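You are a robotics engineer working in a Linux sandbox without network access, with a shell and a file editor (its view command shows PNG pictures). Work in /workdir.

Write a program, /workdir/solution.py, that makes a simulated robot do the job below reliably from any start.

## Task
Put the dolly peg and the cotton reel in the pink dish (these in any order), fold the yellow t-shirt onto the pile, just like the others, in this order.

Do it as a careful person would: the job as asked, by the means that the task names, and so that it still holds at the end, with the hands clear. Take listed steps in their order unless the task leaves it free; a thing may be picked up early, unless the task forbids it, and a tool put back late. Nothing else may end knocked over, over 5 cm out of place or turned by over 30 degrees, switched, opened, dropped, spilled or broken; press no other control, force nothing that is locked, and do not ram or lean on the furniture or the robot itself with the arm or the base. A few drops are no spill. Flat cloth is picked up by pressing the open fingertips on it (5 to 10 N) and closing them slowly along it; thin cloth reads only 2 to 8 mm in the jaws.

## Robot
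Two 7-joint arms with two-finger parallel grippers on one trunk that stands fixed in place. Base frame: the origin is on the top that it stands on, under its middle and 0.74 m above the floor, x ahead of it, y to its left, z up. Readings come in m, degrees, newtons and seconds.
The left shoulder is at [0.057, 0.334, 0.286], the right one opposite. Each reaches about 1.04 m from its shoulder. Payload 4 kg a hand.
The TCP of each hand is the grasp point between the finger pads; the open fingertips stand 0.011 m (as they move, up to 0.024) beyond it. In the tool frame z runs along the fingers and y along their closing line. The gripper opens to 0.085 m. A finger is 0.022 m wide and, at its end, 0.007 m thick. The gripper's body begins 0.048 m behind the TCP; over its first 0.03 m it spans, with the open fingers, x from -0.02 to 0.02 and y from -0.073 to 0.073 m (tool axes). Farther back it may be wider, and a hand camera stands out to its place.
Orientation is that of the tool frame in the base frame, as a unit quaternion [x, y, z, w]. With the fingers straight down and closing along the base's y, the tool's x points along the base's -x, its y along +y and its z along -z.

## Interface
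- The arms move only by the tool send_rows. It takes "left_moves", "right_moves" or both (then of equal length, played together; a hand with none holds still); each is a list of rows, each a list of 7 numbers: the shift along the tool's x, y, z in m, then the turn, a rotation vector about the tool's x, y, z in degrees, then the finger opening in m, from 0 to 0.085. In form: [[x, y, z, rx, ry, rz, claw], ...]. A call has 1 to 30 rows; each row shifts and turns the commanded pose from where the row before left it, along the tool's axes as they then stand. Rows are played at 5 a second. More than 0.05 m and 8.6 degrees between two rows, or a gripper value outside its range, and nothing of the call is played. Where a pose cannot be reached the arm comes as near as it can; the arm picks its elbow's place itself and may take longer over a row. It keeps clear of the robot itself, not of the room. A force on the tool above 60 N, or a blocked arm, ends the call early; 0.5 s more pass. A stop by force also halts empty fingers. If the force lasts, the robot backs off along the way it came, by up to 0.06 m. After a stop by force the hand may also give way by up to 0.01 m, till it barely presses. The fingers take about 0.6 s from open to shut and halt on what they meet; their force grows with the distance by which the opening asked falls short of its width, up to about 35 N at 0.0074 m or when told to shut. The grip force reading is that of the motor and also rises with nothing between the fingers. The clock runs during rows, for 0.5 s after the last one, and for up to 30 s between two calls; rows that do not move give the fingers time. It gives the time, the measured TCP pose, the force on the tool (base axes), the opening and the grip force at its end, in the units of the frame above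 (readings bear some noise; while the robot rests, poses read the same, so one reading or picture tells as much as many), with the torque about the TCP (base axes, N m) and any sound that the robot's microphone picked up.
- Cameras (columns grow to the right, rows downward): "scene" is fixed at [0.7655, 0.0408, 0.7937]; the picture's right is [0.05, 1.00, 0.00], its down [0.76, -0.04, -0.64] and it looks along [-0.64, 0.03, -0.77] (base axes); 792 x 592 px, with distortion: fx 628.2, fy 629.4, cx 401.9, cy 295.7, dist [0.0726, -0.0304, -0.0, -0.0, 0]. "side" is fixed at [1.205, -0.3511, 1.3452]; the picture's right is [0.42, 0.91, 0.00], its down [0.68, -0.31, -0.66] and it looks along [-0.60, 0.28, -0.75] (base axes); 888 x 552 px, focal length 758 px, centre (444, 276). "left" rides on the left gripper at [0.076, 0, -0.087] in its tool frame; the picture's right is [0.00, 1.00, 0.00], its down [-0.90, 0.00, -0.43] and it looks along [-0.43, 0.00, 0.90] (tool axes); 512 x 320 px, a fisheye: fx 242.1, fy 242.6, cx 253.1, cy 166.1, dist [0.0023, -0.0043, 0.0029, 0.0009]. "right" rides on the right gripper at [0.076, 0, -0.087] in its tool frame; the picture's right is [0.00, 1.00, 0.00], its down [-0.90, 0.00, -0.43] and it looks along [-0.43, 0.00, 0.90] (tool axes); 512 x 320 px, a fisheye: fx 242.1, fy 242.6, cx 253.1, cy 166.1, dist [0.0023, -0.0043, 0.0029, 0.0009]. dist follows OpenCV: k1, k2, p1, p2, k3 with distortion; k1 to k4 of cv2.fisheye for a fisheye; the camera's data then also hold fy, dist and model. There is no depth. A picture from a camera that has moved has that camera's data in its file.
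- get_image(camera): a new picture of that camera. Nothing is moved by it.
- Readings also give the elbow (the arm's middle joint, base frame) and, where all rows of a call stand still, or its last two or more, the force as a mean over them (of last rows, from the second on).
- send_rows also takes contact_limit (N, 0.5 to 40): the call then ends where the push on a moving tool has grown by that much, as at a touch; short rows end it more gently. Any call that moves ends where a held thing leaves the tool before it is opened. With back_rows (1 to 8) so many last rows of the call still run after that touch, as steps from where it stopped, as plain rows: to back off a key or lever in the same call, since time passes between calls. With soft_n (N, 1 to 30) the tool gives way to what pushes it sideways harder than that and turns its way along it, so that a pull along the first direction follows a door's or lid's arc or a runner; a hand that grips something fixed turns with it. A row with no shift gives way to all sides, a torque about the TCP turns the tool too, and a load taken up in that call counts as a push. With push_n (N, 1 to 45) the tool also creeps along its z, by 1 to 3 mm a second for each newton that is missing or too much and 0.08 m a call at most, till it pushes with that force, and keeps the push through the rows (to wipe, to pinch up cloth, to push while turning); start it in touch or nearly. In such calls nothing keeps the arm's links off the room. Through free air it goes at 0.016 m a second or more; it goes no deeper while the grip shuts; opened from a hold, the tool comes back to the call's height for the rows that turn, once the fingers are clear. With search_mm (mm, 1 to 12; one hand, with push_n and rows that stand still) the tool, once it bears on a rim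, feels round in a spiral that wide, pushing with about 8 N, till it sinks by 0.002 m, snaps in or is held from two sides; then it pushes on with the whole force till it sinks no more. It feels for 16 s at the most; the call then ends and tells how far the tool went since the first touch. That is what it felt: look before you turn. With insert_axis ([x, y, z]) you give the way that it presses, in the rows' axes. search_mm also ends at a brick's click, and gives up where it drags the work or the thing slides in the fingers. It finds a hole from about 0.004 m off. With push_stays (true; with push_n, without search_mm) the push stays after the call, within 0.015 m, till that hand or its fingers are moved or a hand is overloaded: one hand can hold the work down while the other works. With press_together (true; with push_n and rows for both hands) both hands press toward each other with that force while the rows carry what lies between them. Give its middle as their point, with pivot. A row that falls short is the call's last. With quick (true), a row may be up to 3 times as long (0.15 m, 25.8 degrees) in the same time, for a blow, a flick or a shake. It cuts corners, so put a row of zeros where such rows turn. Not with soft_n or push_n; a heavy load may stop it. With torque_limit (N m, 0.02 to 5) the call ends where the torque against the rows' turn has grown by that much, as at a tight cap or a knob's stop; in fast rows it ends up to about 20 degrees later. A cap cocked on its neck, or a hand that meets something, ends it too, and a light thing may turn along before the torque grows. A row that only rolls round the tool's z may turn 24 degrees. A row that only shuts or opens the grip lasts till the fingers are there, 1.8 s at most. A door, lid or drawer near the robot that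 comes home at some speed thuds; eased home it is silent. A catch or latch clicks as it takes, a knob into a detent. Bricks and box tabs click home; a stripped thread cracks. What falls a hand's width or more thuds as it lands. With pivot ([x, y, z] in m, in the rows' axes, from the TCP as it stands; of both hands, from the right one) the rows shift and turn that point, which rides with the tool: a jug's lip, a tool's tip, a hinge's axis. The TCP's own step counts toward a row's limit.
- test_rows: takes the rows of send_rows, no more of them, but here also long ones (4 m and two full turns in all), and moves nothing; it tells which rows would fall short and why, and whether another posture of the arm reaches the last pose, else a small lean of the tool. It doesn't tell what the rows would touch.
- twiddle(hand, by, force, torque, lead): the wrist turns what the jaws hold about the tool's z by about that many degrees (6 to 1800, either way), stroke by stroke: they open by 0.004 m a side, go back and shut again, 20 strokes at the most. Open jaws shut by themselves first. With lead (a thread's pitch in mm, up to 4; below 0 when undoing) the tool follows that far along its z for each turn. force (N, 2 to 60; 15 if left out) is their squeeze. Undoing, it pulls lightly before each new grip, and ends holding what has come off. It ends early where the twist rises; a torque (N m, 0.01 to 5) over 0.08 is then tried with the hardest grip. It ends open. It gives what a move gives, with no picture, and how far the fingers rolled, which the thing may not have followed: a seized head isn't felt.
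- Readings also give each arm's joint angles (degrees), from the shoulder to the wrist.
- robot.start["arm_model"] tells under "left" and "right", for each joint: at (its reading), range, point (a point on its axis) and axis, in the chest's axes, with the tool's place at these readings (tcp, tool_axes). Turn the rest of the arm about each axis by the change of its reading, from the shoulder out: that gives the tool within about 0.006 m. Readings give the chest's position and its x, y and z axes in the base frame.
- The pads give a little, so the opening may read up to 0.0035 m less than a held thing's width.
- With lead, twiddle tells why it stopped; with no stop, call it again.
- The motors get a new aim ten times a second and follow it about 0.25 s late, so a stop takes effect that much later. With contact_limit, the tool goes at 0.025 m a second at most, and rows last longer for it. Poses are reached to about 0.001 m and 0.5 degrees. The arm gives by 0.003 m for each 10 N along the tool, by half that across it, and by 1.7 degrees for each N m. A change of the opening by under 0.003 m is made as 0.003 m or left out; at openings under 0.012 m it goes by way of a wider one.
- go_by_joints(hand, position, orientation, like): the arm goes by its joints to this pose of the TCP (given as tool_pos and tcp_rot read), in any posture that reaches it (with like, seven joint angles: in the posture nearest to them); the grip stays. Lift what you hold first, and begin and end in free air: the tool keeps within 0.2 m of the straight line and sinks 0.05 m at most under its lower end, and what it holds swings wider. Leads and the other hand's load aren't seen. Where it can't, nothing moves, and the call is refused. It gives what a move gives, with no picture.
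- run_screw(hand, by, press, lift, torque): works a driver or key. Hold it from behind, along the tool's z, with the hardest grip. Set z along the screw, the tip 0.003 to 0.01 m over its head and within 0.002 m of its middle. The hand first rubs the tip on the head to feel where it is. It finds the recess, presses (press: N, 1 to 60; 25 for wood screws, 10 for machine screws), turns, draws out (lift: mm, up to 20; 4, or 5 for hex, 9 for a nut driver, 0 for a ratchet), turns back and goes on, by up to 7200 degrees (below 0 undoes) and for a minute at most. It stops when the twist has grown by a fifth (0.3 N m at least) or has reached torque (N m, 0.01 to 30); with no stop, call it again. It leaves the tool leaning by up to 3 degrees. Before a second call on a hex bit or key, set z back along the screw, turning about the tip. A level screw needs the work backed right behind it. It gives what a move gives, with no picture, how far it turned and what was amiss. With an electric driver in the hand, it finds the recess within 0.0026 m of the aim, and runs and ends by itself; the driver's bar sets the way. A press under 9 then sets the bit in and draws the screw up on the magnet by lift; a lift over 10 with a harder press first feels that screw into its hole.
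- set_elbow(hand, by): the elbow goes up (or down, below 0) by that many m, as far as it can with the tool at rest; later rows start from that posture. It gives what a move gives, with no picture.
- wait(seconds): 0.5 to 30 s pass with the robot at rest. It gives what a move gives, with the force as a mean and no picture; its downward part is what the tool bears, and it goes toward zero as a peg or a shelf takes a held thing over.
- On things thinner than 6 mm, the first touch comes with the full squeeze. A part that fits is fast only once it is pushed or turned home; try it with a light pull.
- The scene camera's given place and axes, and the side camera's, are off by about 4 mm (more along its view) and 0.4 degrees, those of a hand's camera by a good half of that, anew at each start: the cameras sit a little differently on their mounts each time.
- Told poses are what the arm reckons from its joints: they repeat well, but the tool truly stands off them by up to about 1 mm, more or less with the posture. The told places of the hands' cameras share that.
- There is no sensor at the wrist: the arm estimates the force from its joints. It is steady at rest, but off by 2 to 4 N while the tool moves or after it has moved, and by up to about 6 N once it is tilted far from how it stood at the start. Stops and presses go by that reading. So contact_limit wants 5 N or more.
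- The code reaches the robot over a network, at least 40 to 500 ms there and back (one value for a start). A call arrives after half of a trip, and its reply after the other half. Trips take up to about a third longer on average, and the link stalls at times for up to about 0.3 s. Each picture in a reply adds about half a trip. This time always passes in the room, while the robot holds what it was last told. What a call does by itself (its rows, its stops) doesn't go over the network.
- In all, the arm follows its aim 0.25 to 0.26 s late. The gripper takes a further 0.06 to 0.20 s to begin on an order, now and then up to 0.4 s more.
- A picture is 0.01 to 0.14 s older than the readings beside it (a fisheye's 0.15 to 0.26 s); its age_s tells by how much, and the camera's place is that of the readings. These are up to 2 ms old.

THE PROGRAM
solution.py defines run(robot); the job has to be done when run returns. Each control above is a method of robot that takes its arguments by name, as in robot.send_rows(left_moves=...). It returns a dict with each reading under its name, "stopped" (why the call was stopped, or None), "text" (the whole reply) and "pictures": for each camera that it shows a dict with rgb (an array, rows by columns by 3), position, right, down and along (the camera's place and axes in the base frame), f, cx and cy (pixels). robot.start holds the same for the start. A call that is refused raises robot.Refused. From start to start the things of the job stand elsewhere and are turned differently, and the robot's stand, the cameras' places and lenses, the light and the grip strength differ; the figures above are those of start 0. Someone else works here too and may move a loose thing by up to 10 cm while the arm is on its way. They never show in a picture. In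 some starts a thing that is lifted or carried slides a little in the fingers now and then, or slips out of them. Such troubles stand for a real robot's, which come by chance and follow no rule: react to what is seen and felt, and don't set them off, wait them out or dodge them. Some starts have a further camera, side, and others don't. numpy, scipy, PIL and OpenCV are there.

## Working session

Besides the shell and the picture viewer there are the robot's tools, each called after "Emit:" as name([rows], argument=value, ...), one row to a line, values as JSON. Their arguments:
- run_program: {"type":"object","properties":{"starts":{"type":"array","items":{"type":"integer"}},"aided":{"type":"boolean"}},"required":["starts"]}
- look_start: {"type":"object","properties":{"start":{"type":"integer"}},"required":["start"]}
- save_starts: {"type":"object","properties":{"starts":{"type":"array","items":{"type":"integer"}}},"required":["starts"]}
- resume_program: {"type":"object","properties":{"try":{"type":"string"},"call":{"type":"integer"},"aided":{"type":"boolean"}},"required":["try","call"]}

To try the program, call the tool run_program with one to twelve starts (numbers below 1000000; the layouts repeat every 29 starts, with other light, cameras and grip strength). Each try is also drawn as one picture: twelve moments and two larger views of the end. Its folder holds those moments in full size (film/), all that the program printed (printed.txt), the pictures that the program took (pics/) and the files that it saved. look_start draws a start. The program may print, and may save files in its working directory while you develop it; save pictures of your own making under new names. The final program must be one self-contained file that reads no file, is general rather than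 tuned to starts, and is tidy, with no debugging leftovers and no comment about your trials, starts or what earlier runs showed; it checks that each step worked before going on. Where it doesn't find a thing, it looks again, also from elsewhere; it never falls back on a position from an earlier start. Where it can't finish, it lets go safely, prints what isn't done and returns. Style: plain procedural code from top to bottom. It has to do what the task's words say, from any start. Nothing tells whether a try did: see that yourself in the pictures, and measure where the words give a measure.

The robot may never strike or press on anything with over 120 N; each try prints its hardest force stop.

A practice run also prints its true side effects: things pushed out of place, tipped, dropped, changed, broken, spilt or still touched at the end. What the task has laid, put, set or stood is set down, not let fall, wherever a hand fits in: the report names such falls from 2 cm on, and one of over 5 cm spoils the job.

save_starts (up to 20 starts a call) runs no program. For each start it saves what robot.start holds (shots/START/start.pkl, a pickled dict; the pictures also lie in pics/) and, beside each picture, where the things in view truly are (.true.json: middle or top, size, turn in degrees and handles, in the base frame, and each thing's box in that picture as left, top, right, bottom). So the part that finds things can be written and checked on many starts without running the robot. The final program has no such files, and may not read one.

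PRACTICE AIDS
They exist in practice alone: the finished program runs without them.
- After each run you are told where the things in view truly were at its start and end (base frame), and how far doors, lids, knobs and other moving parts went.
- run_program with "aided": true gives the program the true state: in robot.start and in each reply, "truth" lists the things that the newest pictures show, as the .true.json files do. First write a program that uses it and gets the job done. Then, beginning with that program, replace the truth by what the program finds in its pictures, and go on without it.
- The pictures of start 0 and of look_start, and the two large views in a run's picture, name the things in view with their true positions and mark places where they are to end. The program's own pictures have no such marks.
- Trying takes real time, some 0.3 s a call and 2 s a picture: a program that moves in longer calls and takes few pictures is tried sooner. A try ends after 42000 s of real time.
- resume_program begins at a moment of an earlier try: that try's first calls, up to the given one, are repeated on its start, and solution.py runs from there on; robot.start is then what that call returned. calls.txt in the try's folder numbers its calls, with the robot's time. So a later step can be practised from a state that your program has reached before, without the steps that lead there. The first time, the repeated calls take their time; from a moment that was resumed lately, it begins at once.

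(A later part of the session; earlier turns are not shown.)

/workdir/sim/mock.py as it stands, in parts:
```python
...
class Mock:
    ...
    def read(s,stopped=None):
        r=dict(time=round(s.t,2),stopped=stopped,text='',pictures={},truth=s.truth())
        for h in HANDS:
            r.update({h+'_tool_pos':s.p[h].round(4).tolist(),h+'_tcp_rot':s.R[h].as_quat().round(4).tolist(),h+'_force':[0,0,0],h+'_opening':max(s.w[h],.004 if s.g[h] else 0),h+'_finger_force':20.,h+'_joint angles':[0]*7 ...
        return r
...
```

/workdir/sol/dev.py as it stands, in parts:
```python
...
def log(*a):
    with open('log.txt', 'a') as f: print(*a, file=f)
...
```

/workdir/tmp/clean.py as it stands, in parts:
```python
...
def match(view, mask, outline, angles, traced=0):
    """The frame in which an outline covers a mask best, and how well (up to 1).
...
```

View /workdir/tmp/a.png

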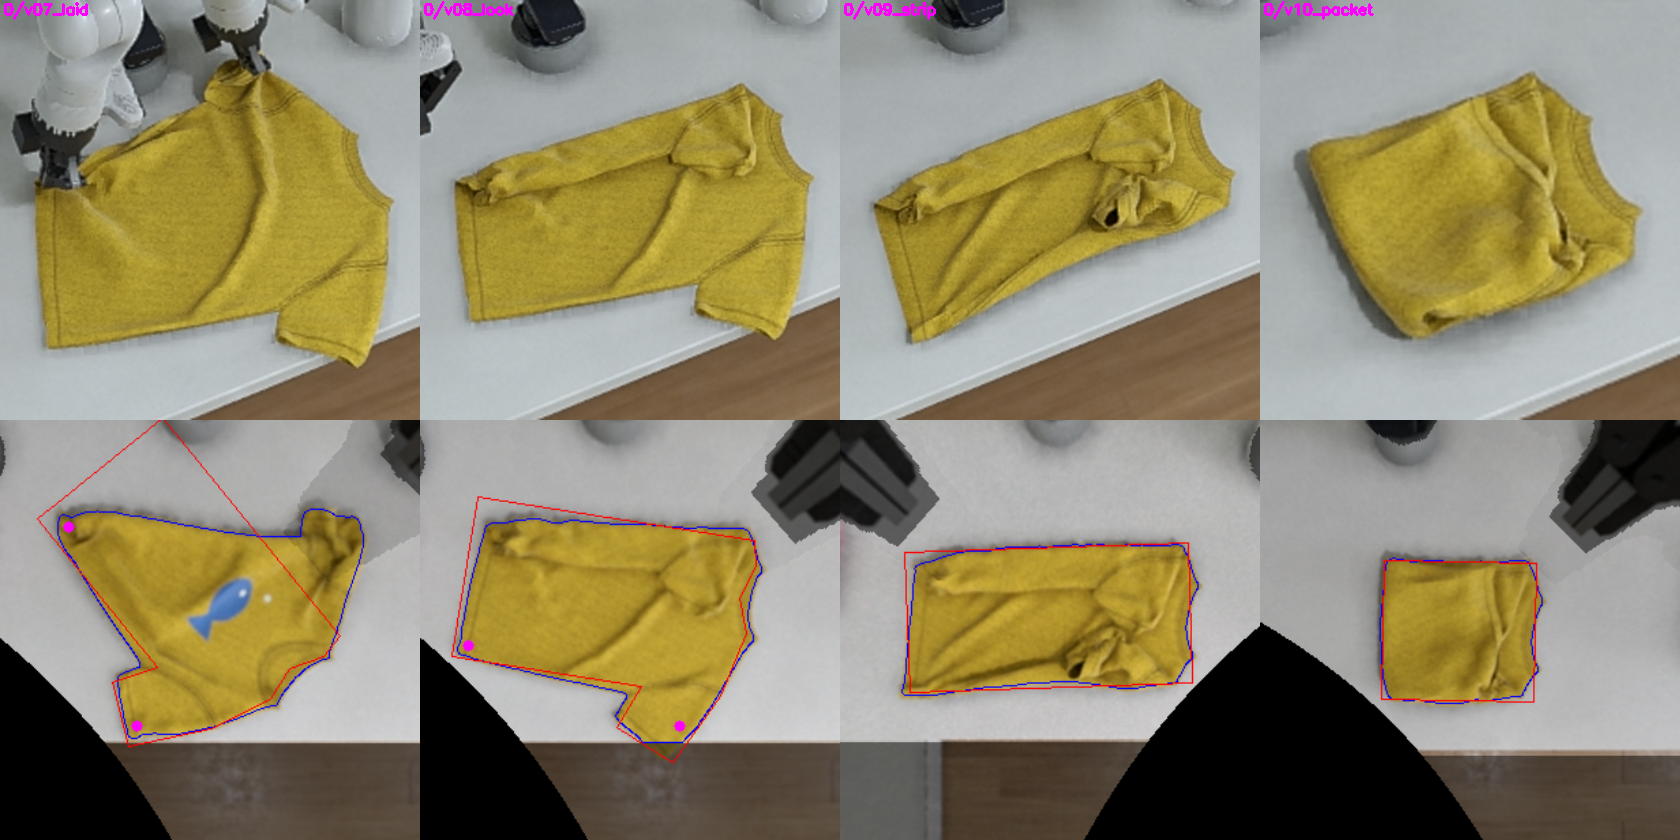

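View /workdir/start0/pics/000_scene.png

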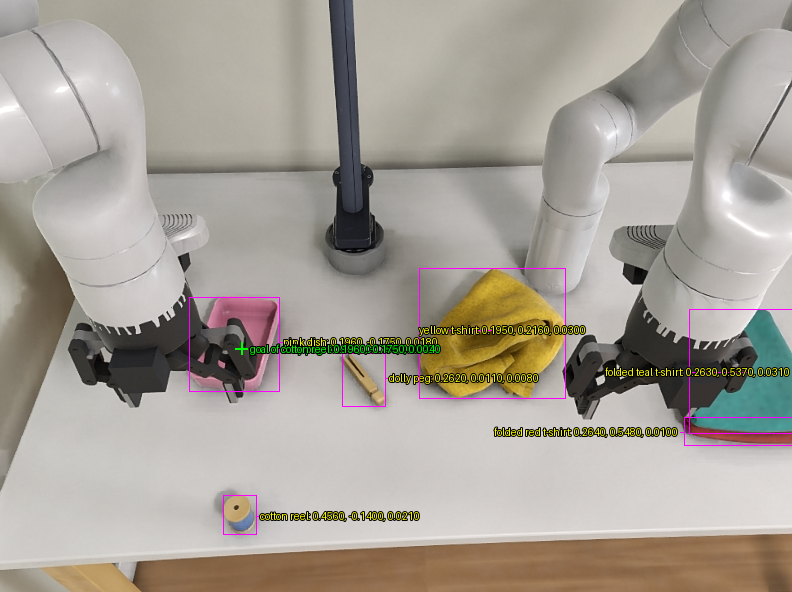

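```bash
cd /workdir/tmp; cat > pin.py <<'E'
import sys,glob,re
for b in sys.argv[1].split(','):
  for run in sorted(glob.glob(f'/workdir/runs/{b}_start*')):
    L=open(run+'/log.txt').read().split('\n');calls=[]
    for l in L:
        m=re.match(r'(\d+) t=([\d.]+) real=(\d+) (\S+) (.*)',l)
        if m: calls.append([int(m[1]),float(m[2]),int(m[3]),m[4],m[5],[]])
        elif l.startswith('      ') and calls: calls[-1][5].append(l.strip())
    for a,c,n in zip(calls,calls[1:],calls[2:]):
        if 'push_n' in c[4]:
            z=lambda k:[re.findall(r'[-\d.]+',x)[:8] for x in k[5] if x[0] in 'lr']
            s=' | '.join(f"z {float(p[2])-.024:.3f}>{float(q[2])-.024:.3f} F{p[5]}>{q[5]} o{q[6]} g{q[7]} next o{r[6]}" for p,q,r in zip(z(a),z(c),z(n)+z(n)))
            print(run[-9:],c[0],c[3].split('/')[1][:10],f'dt {c[1]-a[1]:.1f} real {c[2]-a[2]}',s,[x[:80] for x in c[5] if x[0] in '#S'])
E
python pin.py 012 | cut -c1-230
```

```text
12_start0 83 draw_out dt 5.3 real 332 z 0.021>0.008 F1.4>7.1 o0.0035 g34.6 next o0.0035 []
12_start0 90 draw_out dt 3.3 real 222 z 0.009>0.005 F0.5>8.2 o0.0035 g34.7 next o0.0035 []
12_start0 104 draw_out dt 3.9 real 133 z 0.012>0.003 F1.8>7.9 o0.0032 g35.0 next o0.0032 []
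12_start0 110 draw_out dt 2.9 real 182 z 0.008>0.003 F-0.7>8.7 o0.0032 g34.4 next o0.0032 []
12_start0 123 lay_flat dt 3.7 real 241 z 0.008>0.002 F1.7>7.1 o0.0029 g20.9 next o0.0026 | z 0.010>0.005 F0.0>6.1 o0.0058 g22.7 next o0.0051 []
12_start0 137 fold_far_s dt 7.5 real 429 z 0.007>0.002 F1.2>8.7 o0.0016 g4.7 next o0.0013 | z 0.009>0.003 F-0.8>8.4 o0.0032 g34.9 next o0.0029 []
12_start0 147 fold_in_ha dt 11.5 real 578 z 0.013>0.005 F1.8>7.7 o0.0019 g12.4 next o0.0019 | z 0.013>0.003 F0.2>7.9 o0.0029 g5.4 next o0.0013 []
12_start0 158 put_on_pil dt 2.2 real 26 z 0.030>0.022 F2.1>2.7 o0.0 g27.6 next o0.0301 []
12_start1 71 draw_out dt 4.7 real 240 z 0.019>0.006 F1.3>7.0 o0.0064 g24.7 next o0.0048 []
12_start1 78 draw_out dt 2.5 real 164 z 0.007>0.004 F-1.0>7.0 o0.0064 g26.4 next o0.0048 []
12_start1 90 draw_out dt 4.1 real 162 z 0.011>0.003 F1.4>8.5 o0.0056 g28.3 next o0.0052 []
12_start1 96 draw_out dt 6.8 real 501 z 0.008>0.005 F-1.1>8.5 o0.0043 g13.7 next o0.0052 []
12_start1 107 lay_flat dt 7.2 real 519 z 0.008>0.003 F-0.2>8.7 o0.0028 g7.6 next o0.0028 | z 0.011>0.003 F-0.7>8.1 o0.0041 g30.0 next o0.0041 []
12_start1 121 fold_far_s dt 8.1 real 423 z 0.011>0.006 F1.6>8.7 o0.0043 g14.1 next o0.0043 | z 0.010>0.005 F-0.2>8.7 o0.0036 g25.9 next o0.0036 []
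12_start1 131 lay_flat dt 6.8 real 421 z 0.010>0.004 F0.1>6.0 o0.0041 g12.8 next o0.0036 | z 0.009>0.005 F-0.8>8.2 o0.0043 g29.4 next o0.0041 ['# stops so far: 1, the hardest at 98 N']
12_start1 145 lay_flat dt 8.0 real 257 z 0.007>0.003 F2.0>8.7 o0.0024 g26.5 next o0.0024 | z 0.008>0.002 F-1.0>7.8 o0.0032 g8.3 next o0.0028 ['# stops so far: 1, the hardest at 98 N']
2_start10 71 draw_out dt 4.7 real 296 z 0.020>0.012 F2.6>9.4 o0.0048 g26.5 next o0.0044 []
2_start10 77 draw_out dt 11.7 real 679 z 0.007>0.002 F0.7>7.4 o0.004 g6.5 next o0.0044 []
2_start10 88 draw_out dt 7.7 real 208 z 0.014>0.004 F1.1>9.1 o0.004 g26.8 next o0.004 []
2_start10 94 draw_out dt 3.0 real 196 z 0.009>0.003 F0.4>8.5 o0.004 g26.7 next o0.004 []
2_start10 103 lay_flat dt 7.4 real 537 z 0.009>0.002 F1.1>8.1 o0.0029 g5.9 next o0.0029 | z 0.009>0.002 F-0.3>8.8 o0.0059 g11.7 next o0.0053 []
2_start10 115 lay_flat dt 7.6 real 365 z 0.008>0.002 F1.3>8.5 o0.0035 g10.0 next o0.0035 | z 0.007>0.002 F-1.1>7.7 o0.004 g8.0 next o0.004 []
2_start10 127 lay_flat dt 7.5 real 333 z 0.008>0.003 F0.5>8.0 o0.0044 g9.0 next o0.0035 | z 0.009>0.002 F-1.2>7.9 o0.004 g10.0 next o0.0035 []
2_start10 141 fold_far_s dt 7.9 real 319 z 0.008>0.002 F3.1>8.3 o0.0035 g8.8 next o0.0035 | z 0.006>0.002 F0.6>7.5 o0.0035 g27.3 next o0.0035 []
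2_start12 100 draw_out dt 5.5 real 347 z 0.019>0.008 F1.8>8.1 o0.004 g32.1 next o0.004 ['# hardest press of base, trunk or arm so far: 90 N', '# stops so far: 2']
2_start12 108 draw_out dt 2.4 real 152 z 0.008>0.003 F-2.2>8.5 o0.0048 g20.4 next o0.004 ['# hardest press of base, trunk or arm so far: 90 N', '# stops so far: 2']
2_start12 121 lay_flat dt 4.1 real 191 z 0.011>0.006 F3.3>8.5 o0.0048 g21.3 next o0.0043 | z 0.009>0.003 F0.3>9.1 o0.0048 g22.3 next o0.0048 ['# hardest press of base, trunk or arm so far: 90 N', '# stops so far: 2']
2_start12 147 draw_out dt 3.7 real 356 z 0.012>0.006 F0.9>7.7 o0.0048 g32.0 next o0.0048 ['# hardest press of base, trunk or arm so far: 90 N', '# stops so far: 6']
2_start12 159 draw_out dt 2.0 real 153 z 0.222>0.214 F-1.2>2.2 o0.0 g25.4 next o0.0048 ['# the right upper arm leant on something, up to 17 N', '# hardest press of base, trunk or arm so far: 90 N', '# stops so far: 7']
2_start12 175 draw_out dt 3.6 real 174 z 0.012>0.003 F0.7>7.0 o0.0043 g23.6 next o0.0043 ['# hardest press of base, trunk or arm so far: 90 N', '# stops so far: 12']
2_start12 188 draw_out dt 1.8 real 95 z 0.147>0.141 F0.4>1.2 o0.0 g25.6 next o0.004 ['# hardest press of base, trunk or arm so far: 90 N', '# stops so far: 14']
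2_start12 204 draw_out dt 1.9 real 7 z 0.092>0.090 F1.9>2.7 o0.0 g25.6 next o0.03 ['# hardest press of base, trunk or arm so far: 90 N', '# stops so far: 16']
2_start12 221 draw_out dt 3.6 real 124 z 0.013>0.004 F0.1>8.3 o0.0048 g31.7 next o0.0043 ['# hardest press of base, trunk or arm so far: 90 N', '# stops so far: 17']
2_start12 233 draw_out dt 7.2 real 304 z 0.011>0.004 F0.8>9.9 o0.0029 g14.9 next o0.004 ['# hardest press of base, trunk or arm so far: 90 N', '# stops so far: 17']
2_start13 70 draw_out dt 3.4 real 125 z 0.018>0.010 F0.9>7.4 o0.0044 g36.7 next o0.0044 []
2_start13 76 draw_out dt 4.0 real 228 z 0.009>0.005 F2.3>9.3 o0.0044 g36.6 next o0.0041 []
2_start13 87 lay_flat dt 11.8 real 571 z 0.009>0.003 F-0.1>7.8 o0.0024 g5.3 next o0.0024 | z 0.011>0.002 F1.2>10.0 o0.0044 g36.9 next o0.0044 []
2_start13 102 draw_out dt 2.8 real 211 z 0.010>0.010 F1.6>7.2 o0.0041 g36.8 next o0.0036 []
2_start13 108 draw_out dt 2.8 real 224 z 0.008>0.003 F-1.3>8.7 o0.0036 g36.6 next o0.0036 []
2_start13 119 lay_flat dt 7.4 real 393 z 0.010>0.003 F0.8>7.8 o0.0036 g8.5 next o0.0032 | z 0.011>0.005 F1.3>9.1 o0.006 g20.3 next o0.0053 []
2_start13 133 lay_flat dt 11.2 real 434 z 0.008>0.002 F1.4>8.7 o0.0012 g2.6 next o0.0003 | z 0.009>0.003 F-0.4>8.0 o0.0032 g5.8 next o0.0015 []
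2_start13 146 draw_out dt 7.8 real 250 z 0.014>0.003 F-0.4>7.9 o0.0032 g11.2 next o0.0027 []
12_start2 68 draw_out dt 4.4 real 180 z 0.019>0.007 F0.4>8.0 o0.0064 g17.5 next o0.0052 []
12_start2 74 draw_out dt 4.4 real 240 z 0.009>0.002 F1.3>7.6 o0.0032 g29.6 next o0.0032 []
12_start2 84 draw_out dt 3.3 real 130 z 0.013>0.004 F1.4>5.2 o0.0032 g28.7 next o0.0032 []
12_start2 90 draw_out dt 4.1 real 152 z 0.007>0.002 F0.7>7.9 o0.0044 g17.9 next o0.0036 []
12_start2 100 lay_flat dt 6.9 real 405 z 0.008>0.003 F1.2>7.3 o0.0028 g13.5 next o0.0028 | z 0.008>0.002 F0.2>7.3 o0.0028 g6.9 next o0.0028 []
12_start2 131 lay_flat dt 3.9 real 199 z 0.008>0.004 F0.0>8.1 o0.0052 g17.6 next o0.0048 | z 0.010>0.003 F0.9>6.6 o0.0036 g28.9 next o0.0036 []
12_start2 143 lay_flat dt 7.3 real 448 z 0.008>0.002 F0.5>7.7 o0.0028 g13.0 next o0.0024 | z 0.007>0.002 F1.1>8.1 o0.0024 g11.0 next o0.0024 []
12_start2 155 fold_far_s dt 7.4 real 199 z 0.005>0.002 F0.8>8.0 o0.0028 g13.8 next o0.0028 | z 0.008>0.002 F-0.6>6.7 o0.0024 g10.7 next o0.0024 []
12_start2 163 fold_in_ha dt 11.2 real 443 z 0.010>0.004 F-1.2>7.4 o0.004 g29.0 next o0.0036 | z 0.013>0.005 F0.7>7.7 o0.0024 g3.3 next o0.002 []
2_start22 72 draw_out dt 7.8 real 507 z 0.019>0.009 F0.2>7.9 o0.0073 g9.6 next o0.0068 []
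2_start22 79 draw_out dt 3.7 real 302 z 0.008>0.004 F2.4>8.2 o0.0035 g21.0 next o0.0064 []
2_start22 92 lay_flat dt 7.7 real 303 z 0.007>0.002 F0.3>8.4 o0.0033 g9.6 next o0.0029 | z 0.010>0.004 F0.4>7.4 o0.0064 g11.5 next o0.0059 []
2_start22 107 draw_out dt 3.4 real 215 z 0.009>0.003 F0.9>7.0 o0.0048 g20.4 next o0.0044 []
2_start22 113 draw_out dt 2.7 real 185 z 0.007>0.002 F1.1>9.3 o0.004 g20.9 next o0.0044 []
2_start22 126 lay_flat dt 8.2 real 469 z 0.010>0.005 F1.3>9.1 o0.0035 g21.0 next o0.0033 | z 0.010>0.003 F-0.3>8.0 o0.0029 g8.3 next o0.0029 []
2_start22 140 lay_flat dt 7.6 real 314 z 0.008>0.004 F-0.1>7.6 o0.0048 g5.3 next o0.004 | z 0.008>0.002 F0.2>8.2 o0.0033 g20.9 next o0.0033 []
12_start3 160 draw_out dt 5.0 real 292 z 0.020>0.008 F-0.5>6.9 o0.0035 g34.3 next o0.0032 []
12_start3 167 draw_out dt 7.4 real 429 z 0.008>0.004 F0.7>7.8 o0.0038 g7.5 next o0.0032 []
12_start3 180 lay_flat dt 3.7 real 324 z 0.011>0.009 F2.2>6.2 o0.0059 g26.2 next o0.0056 | z 0.010>0.005 F0.9>8.5 o0.0046 g34.9 next o0.0038 []
12_start3 195 draw_out dt 3.4 real 163 z 0.011>0.002 F-0.1>8.2 o0.0038 g23.7 next o0.0038 []
12_start3 201 draw_out dt 3.6 real 249 z 0.008>0.005 F2.3>8.4 o0.0038 g34.5 next o0.0038 []
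12_start3 214 lay_flat dt 7.5 real 429 z 0.008>0.002 F0.1>8.1 o0.0024 g14.9 next o0.0024 | z 0.012>0.006 F-0.2>8.1 o0.0049 g35.0 next o0.0046 []
12_start3 228 lay_flat dt 7.7 real 292 z 0.011>0.006 F-1.4>9.1 o0.0038 g34.6 next o0.0035 | z 0.011>0.011 F3.5>8.9 o0.0077 g18.1 next o0.0066 []
12_start5 76 draw_out dt 3.9 real 217 z 0.020>0.007 F-0.1>7.9 o0.0048 g23.7 next o0.0044 []
12_start5 83 draw_out dt 2.8 real 176 z 0.008>0.003 F0.4>7.3 o0.0048 g22.4 next o0.0044 []
12_start5 97 draw_out dt 3.9 real 143 z 0.012>0.003 F0.3>7.0 o0.0041 g37.6 next o0.0041 []
12_start5 103 draw_out dt 3.3 real 220 z 0.008>0.002 F0.4>7.5 o0.0024 g23.9 next o0.0041 []
12_start5 116 lay_flat dt 7.2 real 529 z 0.007>0.002 F-0.5>8.0 o0.0036 g22.8 next o0.0032 | z 0.010>0.003 F0.2>9.3 o0.0041 g10.4 next o0.0041 []
12_start5 130 lay_flat dt 7.3 real 519 z 0.010>0.005 F-2.3>7.7 o0.0036 g37.8 next o0.0032 | z 0.010>0.006 F0.1>8.4 o0.0071 g20.7 next o0.0068 []
12_start5 144 lay_flat dt 3.8 real 243 z 0.008>0.002 F-1.1>7.1 o0.0032 g37.5 next o0.0027 | z 0.008>0.002 F-0.2>8.5 o0.0027 g38.1 next o0.0027 []
12_start5 160 lay_flat dt 7.4 real 263 z 0.007>0.002 F0.1>9.2 o0.0024 g16.5 next o0.002 | z 0.007>0.001 F-0.4>7.7 o0.0036 g23.9 next o0.0032 []
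12_start6 70 draw_out dt 7.7 real 552 z 0.018>0.009 F1.3>7.9 o0.0059 g18.4 next o0.0049 []
12_start6 77 draw_out dt 3.6 real 288 z 0.009>0.003 F-0.1>7.5 o0.0035 g29.2 next o0.0049 []
12_start6 90 lay_flat dt 3.4 real 122 z 0.010>0.002 F0.3>8.1 o0.0049 g33.1 next o0.0043 | z 0.007>0.002 F-2.0>7.9 o0.0035 g28.3 next o0.0035 []
12_start6 104 lay_flat dt 7.2 real 626 z 0.009>0.004 F-0.5>8.1 o0.0035 g41.9 next o0.0035 | z 0.009>0.002 F-0.3>7.0 o0.0027 g6.5 next o0.0027 []
12_start6 118 lay_flat dt 3.5 real 181 z 0.009>0.003 F-0.5>6.9 o0.0041 g28.7 next o0.0035 | z 0.009>0.002 F-0.4>6.3 o0.0035 g27.2 next o0.0035 []
12_start6 149 lay_flat dt 11.6 real 454 z 0.007>0.002 F-0.8>8.2 o0.0019 g10.4 next o0.0019 | z 0.007>0.002 F-1.8>8.7 o0.0035 g11.2 next o0.0035 ['# hardest press of base, trunk or arm so far: 51 N', '# stops so far: 3']
12_start7 83 draw_out dt 4.0 real 274 z 0.018>0.009 F0.3>8.1 o0.0045 g41.8 next o0.0045 []
12_start7 89 draw_out dt 8.6 real 661 z 0.007>0.003 F2.0>8.2 o0.0045 g11.1 next o0.0038 []
12_start7 103 draw_out dt 7.4 real 243 z 0.011>0.002 F0.8>8.1 o0.0035 g16.1 next o0.0035 []
12_start7 109 draw_out dt 3.3 real 213 z 0.006>0.002 F-0.2>7.3 o0.0032 g41.7 next o0.0035 []
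12_start7 122 lay_flat dt 3.6 real 234 z 0.006>0.003 F0.4>8.7 o0.0029 g41.9 next o0.0029 | z 0.010>0.005 F-0.5>8.1 o0.0038 g41.7 next o0.0038 []
12_start7 136 fold_far_s dt 11.8 real 619 z 0.008>0.003 F-0.6>7.6 o0.0026 g5.9 next o0.0026 | z 0.009>0.002 F2.1>7.9 o0.0035 g11.5 next o0.0035 []
12_start7 148 fold_in_ha dt 7.5 real 483 z 0.013>0.004 F0.0>7.7 o0.0006 g0.2 next o0.0301 | z 0.008>0.004 F0.7>8.9 o0.0038 g41.6 next o0.0301 []
12_start9 72 draw_out dt 4.7 real 311 z 0.019>0.009 F0.5>7.5 o0.004 g37.6 next o0.004 []
12_start9 79 draw_out dt 7.5 real 589 z 0.008>0.003 F1.0>8.4 o0.0036 g6.4 next o0.004 []
12_start9 92 lay_flat dt 3.7 real 138 z 0.009>0.003 F0.4>8.6 o0.004 g25.6 next o0.0036 | z 0.009>0.003 F-0.6>7.8 o0.0036 g24.8 next o0.0036 []
12_start9 106 lay_flat dt 7.5 real 589 z 0.007>0.004 F-0.3>8.5 o0.0047 g22.1 next o0.0043 | z 0.008>0.002 F-0.3>9.5 o0.0036 g7.2 next o0.0036 []
12_start9 135 lay_flat dt 8.9 real 633 z 0.012>0.009 F1.6>8.8 o0.0036 g11.6 next o0.0036 | z 0.009>0.005 F0.5>7.6 o0.0036 g37.1 next o0.0036 []
12_start9 149 lay_flat dt 7.7 real 280 z 0.007>0.003 F1.7>8.4 o0.0036 g38.2 next o0.0036 | z 0.008>0.002 F-0.5>9.1 o0.004 g13.3 next o0.0036 []
```

```bash
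cd /workdir/tmp; cat cal.py; python cal.py 012 | cut -c1-250
```

```text
import re,ast,sys,glob,pickle,numpy as np
np.set_printoptions(precision=3,suppress=True,linewidth=220)
b=sys.argv[1]
D=pickle.load(open(f'data{b}.pkl','rb'))
for run in sorted(glob.glob(f'../runs/{b}_start*')):
    L=open(run+'/log.txt').read().split('\n');n=0;P={};g=None
    for i,l in enumerate(L):
        m=re.match(r'(\d+) t=',l)
        if m: n=int(m[1])
        if re.match(r' +[lr] \[',l): P[l.split()[0]]=np.array(ast.literal_eval(l[l.index('['):l.index(']')+1]))
        if l.startswith('grips'): g=np.array(l[l.index('[')+1:l.index(']')].split(),float)
        if l.startswith('SHOW look'): look=l.split('{')[0][10:22]
        if l.startswith('SHOW hang'): H=ast.literal_eval(l[l.index('{'):])
        if l.startswith('SHOW laid'):
            t=ast.literal_eval(l[l.index('{'):]);C=np.array(t['own_corners']);nk=np.array(t['neck'])
            s,h=(P['l'],P['r']) if nk[1]>C[:2,1].mean() else (P['r'],P['l'])
            nh,fh=C[np.argsort(C[:2,0])];nt,ft=C[2+np.argsort(C[2:,0])]
            if abs(nk[1]-C[:2,1].mean())<.3: continue
            d=[d for d in D if d['run']==run.split('/')[-1] and d['n']>n][:1]
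            e=''
            if d:
                d=d[0];X=d['view']['xy'][d['mask']];T=d['truth'];k=np.array(T['neck']);c=np.array(T['own_corners'])[:2];f=c[np.argmax(c[:,0])];sg=np.sign(k[1]-f[1])
                ed=lambda y:X[np.abs(X[:,1]-y)<.005,0].min(initial=9)
                e='near edge: neck-%.3f  farhem-%.3f | x %.3f %.3f'%(k[0]-ed(k[1]-sg*.06),f[0]-ed(f[1]+sg*.05),ed(k[1]-sg*.06),ed(f[1]+sg*.05))
            print(run[-7:],look,'grips',g,'span %.3f'%abs(s[1]-h[1]),'| neck-hand %.3f tip-hand %s farhem-hand %.3f dy %.3f hem-hand %s'%(nk[0]-s[0],(nt-s)[:2],fh[0]-h[0],(fh[1]-h[1])*np.sign(s[1]-h[1]),(nh-h)[:2]),e)
_start0 0.67 0.66 1  grips [0.196 0.093 0.117 0.389] span 0.288 | neck-hand 0.206 tip-hand [-0.002  0.024] farhem-hand 0.204 dy -0.080 hem-hand [ 0.001 -0.02 ] near edge: neck-0.109  farhem-0.191 | x 0.177 0.169
_start1 0.68 0.74 1  grips [0.191 0.1   0.117 0.394] span 0.289 | neck-hand 0.228 tip-hand [0.012 0.015] farhem-hand 0.219 dy -0.025 hem-hand [-0.005 -0.015] near edge: neck-0.124  farhem-0.200 | x 0.184 0.176
_start1 0.54 0.74 0  grips [0.195 0.082 0.117 0.422] span 0.325 | neck-hand 0.109 tip-hand [0.097 0.   ] farhem-hand 0.150 dy -0.032 hem-hand [ 0.009 -0.003] near edge: neck-0.012  farhem-0.135 | x 0.188 0.176
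_start1 0.65 0.57 0  grips [0.196 0.095 0.117 0.373] span 0.269 | neck-hand 0.217 tip-hand [0.002 0.012] farhem-hand 0.241 dy -0.029 hem-hand [-0.007 -0.017] near edge: neck-0.115  farhem-0.227 | x 0.183 0.171
start10 0.71 0.68 1  grips [0.196 0.097 0.117 0.377] span 0.294 | neck-hand 0.223 tip-hand [-0.009 -0.006] farhem-hand 0.167 dy -0.083 hem-hand [0.003 0.006] near edge: neck-0.128  farhem-0.120 | x 0.185 0.197
start10 0.75 0.84 0  grips [0.198 0.091 0.117 0.406] span 0.328 | neck-hand 0.211 tip-hand [-0.006 -0.015] farhem-hand 0.261 dy -0.011 hem-hand [ 0.002 -0.012] near edge: neck-0.112  farhem-0.241 | x 0.185 0.173
start10 0.80 0.85 1  grips [0.196 0.089 0.117 0.387] span 0.319 | neck-hand 0.183 tip-hand [-0.006 -0.003] farhem-hand 0.266 dy -0.022 hem-hand [-0.001 -0.003] near edge: neck-0.091  farhem-0.247 | x 0.177 0.175
start13 0.72 0.60 0  grips [0.199 0.091 0.117 0.357] span 0.264 | neck-hand 0.199 tip-hand [-0.007 -0.   ] farhem-hand 0.161 dy -0.094 hem-hand [-0.003  0.015] near edge: neck-0.104  farhem-0.120 | x 0.171 0.197
_start2 0.71 0.73 0  grips [0.197 0.097 0.117 0.373] span 0.281 | neck-hand 0.194 tip-hand [ 0.001 -0.01 ] farhem-hand 0.200 dy -0.097 hem-hand [0.001 0.009] near edge: neck-0.167  farhem-0.111 | x 0.215 0.259
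_start2 0.56 0.84 1  grips [0.194 0.095 0.117 0.407] span 0.322 | neck-hand 0.123 tip-hand [ 0.056 -0.006] farhem-hand 0.203 dy -0.023 hem-hand [0.01  0.012] near edge: neck-0.015  farhem-0.190 | x 0.189 0.165
_start2 0.74 0.80 1  grips [0.199 0.083 0.117 0.394] span 0.324 | neck-hand 0.226 tip-hand [-0.001 -0.004] farhem-hand 0.289 dy -0.012 hem-hand [-0.002  0.009] near edge: neck-0.114  farhem-0.261 | x 0.187 0.183
start22 0.60 0.64 0  grips [0.167 0.059 0.117 0.311] span 0.244 | neck-hand 0.221 tip-hand [-0.01  -0.003] farhem-hand 0.284 dy -0.066 hem-hand [ 0.004 -0.02 ] near edge: neck-0.142  farhem-0.262 | x 0.185 0.175
start22 0.56 0.75 0  grips [0.158 0.059 0.117 0.356] span 0.285 | neck-hand 0.139 tip-hand [0.062 0.042] farhem-hand 0.237 dy -0.007 hem-hand [-0.003 -0.017] 
_start3 0.64 0.62 0  grips [0.203 0.089 0.117 0.387] span 0.289 | neck-hand 0.083 tip-hand [0.064 0.005] farhem-hand 0.039 dy 0.016 hem-hand [0.006 0.006] 
_start5 0.64 0.56 0  grips [0.203 0.091 0.117 0.379] span 0.278 | neck-hand 0.206 tip-hand [-0.005  0.015] farhem-hand 0.199 dy 0.065 hem-hand [ 0.003 -0.011] near edge: neck-0.101  farhem-0.179 | x 0.176 0.172
_start5 0.66 0.70 0  grips [0.202 0.083 0.117 0.389] span 0.295 | neck-hand 0.060 tip-hand [0.107 0.001] farhem-hand 0.148 dy -0.030 hem-hand [ 0.034 -0.007] near edge: neck-0.046  farhem-0.146 | x 0.183 0.163
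_start5 0.63 0.56 1  grips [0.193 0.087 0.117 0.391] span 0.292 | neck-hand 0.210 tip-hand [-0.003  0.02 ] farhem-hand 0.260 dy -0.030 hem-hand [-0.002 -0.016] near edge: neck-0.110  farhem-0.242 | x 0.176 0.172
_start5 0.60 0.89 1  grips [0.158 0.061 0.117 0.392] span 0.321 | neck-hand 0.177 tip-hand [ 0.035 -0.003] farhem-hand 0.286 dy -0.027 hem-hand [-0.002 -0.01 ] 
_start6 0.58 0.65 0  grips [0.208 0.077 0.117 0.337] span 0.258 | neck-hand 0.192 tip-hand [0.008 0.007] farhem-hand 0.191 dy -0.017 hem-hand [ 0.001 -0.013] near edge: neck-0.110  farhem-0.241 | x 0.154 0.204
_start7 0.71 0.59 1  grips [0.194 0.091 0.117 0.378] span 0.281 | neck-hand 0.204 tip-hand [-0.002  0.02 ] farhem-hand 0.194 dy -0.071 hem-hand [-0.002 -0.013] near edge: neck-0.109  farhem-0.181 | x 0.174 0.164
```

```bash
cd /workdir/tmp; for s in 1 2 3 5 6 9 10 13; do echo == $s; grep -B4 -E "^SHOW hang" ../runs/012_start$s/log.txt | grep -E "^      [lr] |SHOW" | sed -e 's/q\[.*//' -e "s/{'centre.*own_corners'//" -e "s/'lies.*//" | cut -c1-200; done
```

```text
== 1
      l [0.5934, 0.1304, 0.3187] F[0.7, -1.4, 0.9] o0.0028 g5.9 
      r [0.593, -0.1627, 0.2467] F[-0.2, 0.8, -0.5] o0.0041 g29.6 
SHOW hang : [[0.559, -0.177, -0.016], [0.592, -0.175, 0.229], [0.607, 0.137, 0.285], [0.611, 0.064, -0.157]], 'neck': [0.607, 0.2, 0.051], 
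      l [0.5939, 0.15, 0.3188] F[0.0, -2.6, -0.9] o0.0036 g12.3 
      r [0.5923, -0.1924, 0.2417] F[0.7, 0.7, -1.0] o0.0041 g28.3 
SHOW hang : [[0.601, -0.188, 0.046], [0.605, -0.189, 0.221], [0.622, 0.134, 0.191], [0.579, 0.066, -0.062]], 'neck': [0.599, 0.163, 0.17], 
      l [0.5919, 0.1378, 0.3197] F[1.2, -0.8, 1.4] o0.0024 g26.3 
      r [0.5929, -0.1446, 0.2426] F[0.0, -1.2, -0.3] o0.0028 g6.7 
SHOW hang : [[0.592, -0.159, 0.218], [0.58, -0.148, -0.045], [0.571, 0.1, -0.164], [0.596, 0.14, 0.286]], 'neck': [0.546, 0.161, 0.061], 
== 2
      l [0.5873, -0.2072, 0.2422] F[0.5, -0.6, 0.2] o0.0028 g12.9 
      r [0.5932, -0.4889, 0.3237] F[-0.2, 1.6, 0.7] o0.0028 g5.2 
SHOW hang : [[0.578, -0.157, -0.02], [0.591, -0.2, 0.229], [0.594, -0.501, 0.306], [0.573, -0.462, -0.184]], 'neck': [0.599, -0.564, 0.055], 
      l [0.5902, -0.1745, 0.2394] F[2.8, -1.9, 1.7] o0.0048 g29.0 
      r [0.5923, -0.4924, 0.3225] F[1.4, 0.7, -0.2] o0.0036 g28.8 
SHOW hang : [[0.596, -0.172, 0.004], [0.604, -0.168, 0.208], [0.624, -0.495, 0.236], [0.621, -0.486, -0.1]], 'neck': [0.572, -0.542, 0.155], 
      l [0.5861, -0.1854, 0.2381] F[0.3, -1.6, 0.9] o0.0024 g12.5 
      r [0.5924, -0.5032, 0.3206] F[-0.1, 0.2, 0.4] o0.0024 g11.5 
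SHOW hang : [[0.593, -0.179, 0.212], [0.592, -0.176, -0.076], [0.619, -0.478, -0.182], [0.594, -0.517, 0.296]], 'neck': [0.558, -0.529, 0.04], 
== 3
      l [0.5424, 0.142, 0.3196] F[1.2, 1.9, 0.3] o0.0056 g25.6 
      r [0.5418, -0.191, 0.2425] F[0.2, 1.4, -0.3] o0.0038 g34.7 
SHOW hang : [[0.536, -0.001, -0.036], [0.491, 0.183, 0.086], [0.55, 0.151, 0.284], [0.543, -0.21, 0.218]], 'neck': [0.582, 0.015, 0.133], 
      l [0.5389, 0.1304, 0.3208] F[1.8, -0.9, -0.4] o0.0024 g14.4 
      r [0.5419, -0.1789, 0.2404] F[-0.5, -1.2, -1.6] o0.0046 g34.6 
SHOW hang : [[0.484, -0.052, 0.114], [0.543, -0.162, 0.216], [0.548, 0.149, 0.3], [0.497, -0.029, -0.145]], 'neck': [0.543, 0.146, 0.042], 
      l [0.5428, 0.1416, 0.3192] F[1.6, -0.6, 0.4] o0.0035 g34.8 
      r [0.5425, -0.1568, 0.2361] F[-0.8, 0.7, -0.8] o0.0066 g16.0 
SHOW hang : [[0.535, -0.159, 0.101], [0.583, -0.127, 0.205], [0.577, 0.149, 0.218], [0.545, 0.087, -0.057]], 'neck': [0.55, 0.175, 0.191], 
== 5
      l [0.5877, 0.1427, 0.3183] F[1.1, -1.8, -0.9] o0.0032 g37.9 
      r [0.5898, -0.1487, 0.2344] F[1.1, 0.3, -1.3] o0.0041 g10.3 
SHOW hang : [[0.526, -0.061, -0.009], [0.598, -0.153, 0.204], [0.589, 0.155, 0.301], [0.612, 0.077, -0.163]], 'neck': [0.595, 0.202, 0.056], 
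      l [0.5889, 0.1491, 0.3206] F[0.8, 0.7, -2.2] o0.0032 g37.8 
      r [0.5913, -0.1575, 0.2332] F[1.1, 0.8, -0.1] o0.0068 g19.3 
SHOW hang : [[0.563, -0.158, 0.027], [0.619, -0.144, 0.176], [0.616, 0.134, 0.184], [0.59, 0.16, -0.039]], 'neck': [0.599, 0.19, 0.223], 
      l [0.5897, 0.1424, 0.3214] F[0.3, -1.1, -1.3] o0.0027 g37.7 
      r [0.5887, -0.1615, 0.247] F[0.0, 0.0, 0.1] o0.0027 g37.7 
SHOW hang : [[0.589, -0.174, 0.233], [0.617, -0.142, -0.057], [0.563, 0.131, -0.173], [0.591, 0.156, 0.296]], 'neck': [0.555, 0.214, 0.067], 
      l [0.5897, 0.1694, 0.3181] F[2.1, -1.3, -1.0] o0.002 g15.8 
      r [0.5896, -0.1625, 0.2798] F[-0.6, 0.7, -0.9] o0.0032 g22.8 
SHOW hang : [[0.581, -0.187, -0.038], [0.59, -0.171, 0.271], [0.626, 0.163, 0.273], [0.596, 0.121, -0.131]], 'neck': [0.588, 0.228, 0.102], 
== 6
      l [0.5912, 0.1827, 0.3168] F[0.9, -1.0, -1.0] o0.0043 g32.0 
      r [0.5888, -0.1129, 0.2281] F[-0.4, 0.1, -1.7] o0.0035 g26.6 
SHOW hang : [[0.589, -0.124, 0.203], [0.552, -0.101, -0.066], [0.599, 0.149, -0.14], [0.59, 0.182, 0.29]], 'neck': [0.624, 0.085, 0.097], 
      l [0.5886, 0.1525, 0.3199] F[2.0, -0.8, 0.1] o0.0035 g41.6 
      r [0.5882, -0.0991, 0.2301] F[-0.1, -0.5, 0.0] o0.0027 g4.9 
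SHOW hang : [[0.624, -0.063, -0.093], [0.591, -0.118, 0.206], [0.604, 0.126, 0.303], [0.544, 0.195, -0.141]], 'neck': [0.551, 0.113, 0.084], 
      l [0.5895, 0.1538, 0.3246] F[1.3, -0.1, -2.3] o0.0035 g26.9 
      r [0.5879, -0.1056, 0.2336] F[-1.1, -1.9, 0.4] o0.0035 g26.4 
SHOW hang : [[0.589, -0.119, 0.225], [0.577, -0.12, -0.071], [0.546, 0.159, -0.163], [0.604, 0.153, 0.294]], 'neck': [0.631, 0.214, 0.058], 
== 9
      l [0.5855, 0.181, 0.3205] F[1.0, -1.0, 0.4] o0.0036 g23.9 
      r [0.5836, -0.124, 0.2262] F[-0.3, -0.7, 0.8] o0.0036 g24.4 
SHOW hang : [[0.585, -0.134, 0.201], [0.551, -0.1, -0.074], [0.587, 0.153, -0.136], [0.585, 0.19, 0.294]], 'neck': [0.635, 0.156, 0.095], 
      l [0.5873, 0.1494, 0.3247] F[-1.1, -2.1, 0.6] o0.0043 g37.6 
      r [0.5841, -0.1063, 0.2326] F[-0.9, -0.4, 0.6] o0.0032 g6.4 
SHOW hang : [[0.58, -0.1, -0.088], [0.586, -0.12, 0.223], [0.6, 0.13, 0.313], [0.582, 0.207, -0.14]], 'neck': [0.552, 0.097, 0.081], 
      l [0.5857, 0.179, 0.3212] F[-0.9, -2.0, 1.4] o0.0036 g11.0 
      r [0.5867, -0.1005, 0.2783] F[-1.2, -1.7, 0.6] o0.0036 g37.5 
SHOW hang : [[0.585, -0.099, -0.005], [0.604, -0.114, 0.238], [0.631, 0.157, 0.194], [0.539, 0.146, -0.047]], 'neck': [0.554, 0.105, 0.204], 
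      l [0.5843, 0.1527, 0.324] F[-0.1, -0.8, -0.2] o0.0036 g37.7 
      r [0.587, -0.1013, 0.2409] F[0.0, -0.9, -0.3] o0.0036 g13.1 
SHOW hang : [[0.592, -0.122, 0.216], [0.605, -0.082, -0.08], [0.557, 0.14, -0.145], [0.6, 0.124, 0.299]], 'neck': [0.614, 0.17, 0.051], 
== 10
      l [0.5647, 0.4054, 0.519] F[0.5, 0.8, 0.3] o0.0029 g5.4 
      r [0.5663, 0.1217, 0.4362] F[0.3, 2.0, -0.1] o0.0053 g26.7 
SHOW hang : [[0.565, 0.07, 0.216], [0.574, 0.131, 0.418], [0.573, 0.417, 0.494], [0.522, 0.337, 0.035]], 'neck': [0.54, 0.468, 0.254], 
      l [0.5676, 0.4114, 0.5189] F[0.8, 0.4, 0.9] o0.0035 g9.3 
      r [0.5628, 0.0895, 0.4375] F[1.3, 2.7, 0.8] o0.004 g7.5 
SHOW hang : [[0.57, 0.08, 0.419], [0.552, 0.084, 0.149], [0.564, 0.376, 0.037], [0.574, 0.414, 0.495]], 'neck': [0.538, 0.431, 0.257], 
      l [0.565, 0.4144, 0.5192] F[-1.0, 2.0, 0.5] o0.0035 g6.1 
      r [0.5651, 0.1085, 0.4378] F[-1.5, 3.2, 0.1] o0.0035 g8.7 
SHOW hang : [[0.545, 0.093, 0.134], [0.575, 0.109, 0.412], [0.571, 0.423, 0.501], [0.537, 0.411, 0.055]], 'neck': [0.61, 0.467, 0.286], 
== 13
      l [0.5863, 0.0289, 0.32] F[0.1, -0.3, -0.7] o0.0024 g3.9 
      r [0.5903, -0.2648, 0.2463] F[-0.3, -1.1, -0.1] o0.0044 g36.2 
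SHOW hang : [[0.596, 0.034, 0.272], [0.604, 0.054, 0.01], [0.564, -0.123, -0.118], [0.592, -0.272, 0.218]], 'neck': [0.569, -0.114, 0.128], 
      l [0.5877, 0.0295, 0.32] F[-0.3, 1.9, 0.3] o0.0032 g7.3 
      r [0.5884, -0.2394, 0.2414] F[-1.3, 0.3, 0.1] o0.0053 g36.6 
SHOW hang : [[0.604, -0.249, 0.003], [0.59, -0.22, 0.234], [0.597, 0.031, 0.286], [0.618, -0.029, -0.167]], 'neck': [0.595, 0.084, 0.059], 
```

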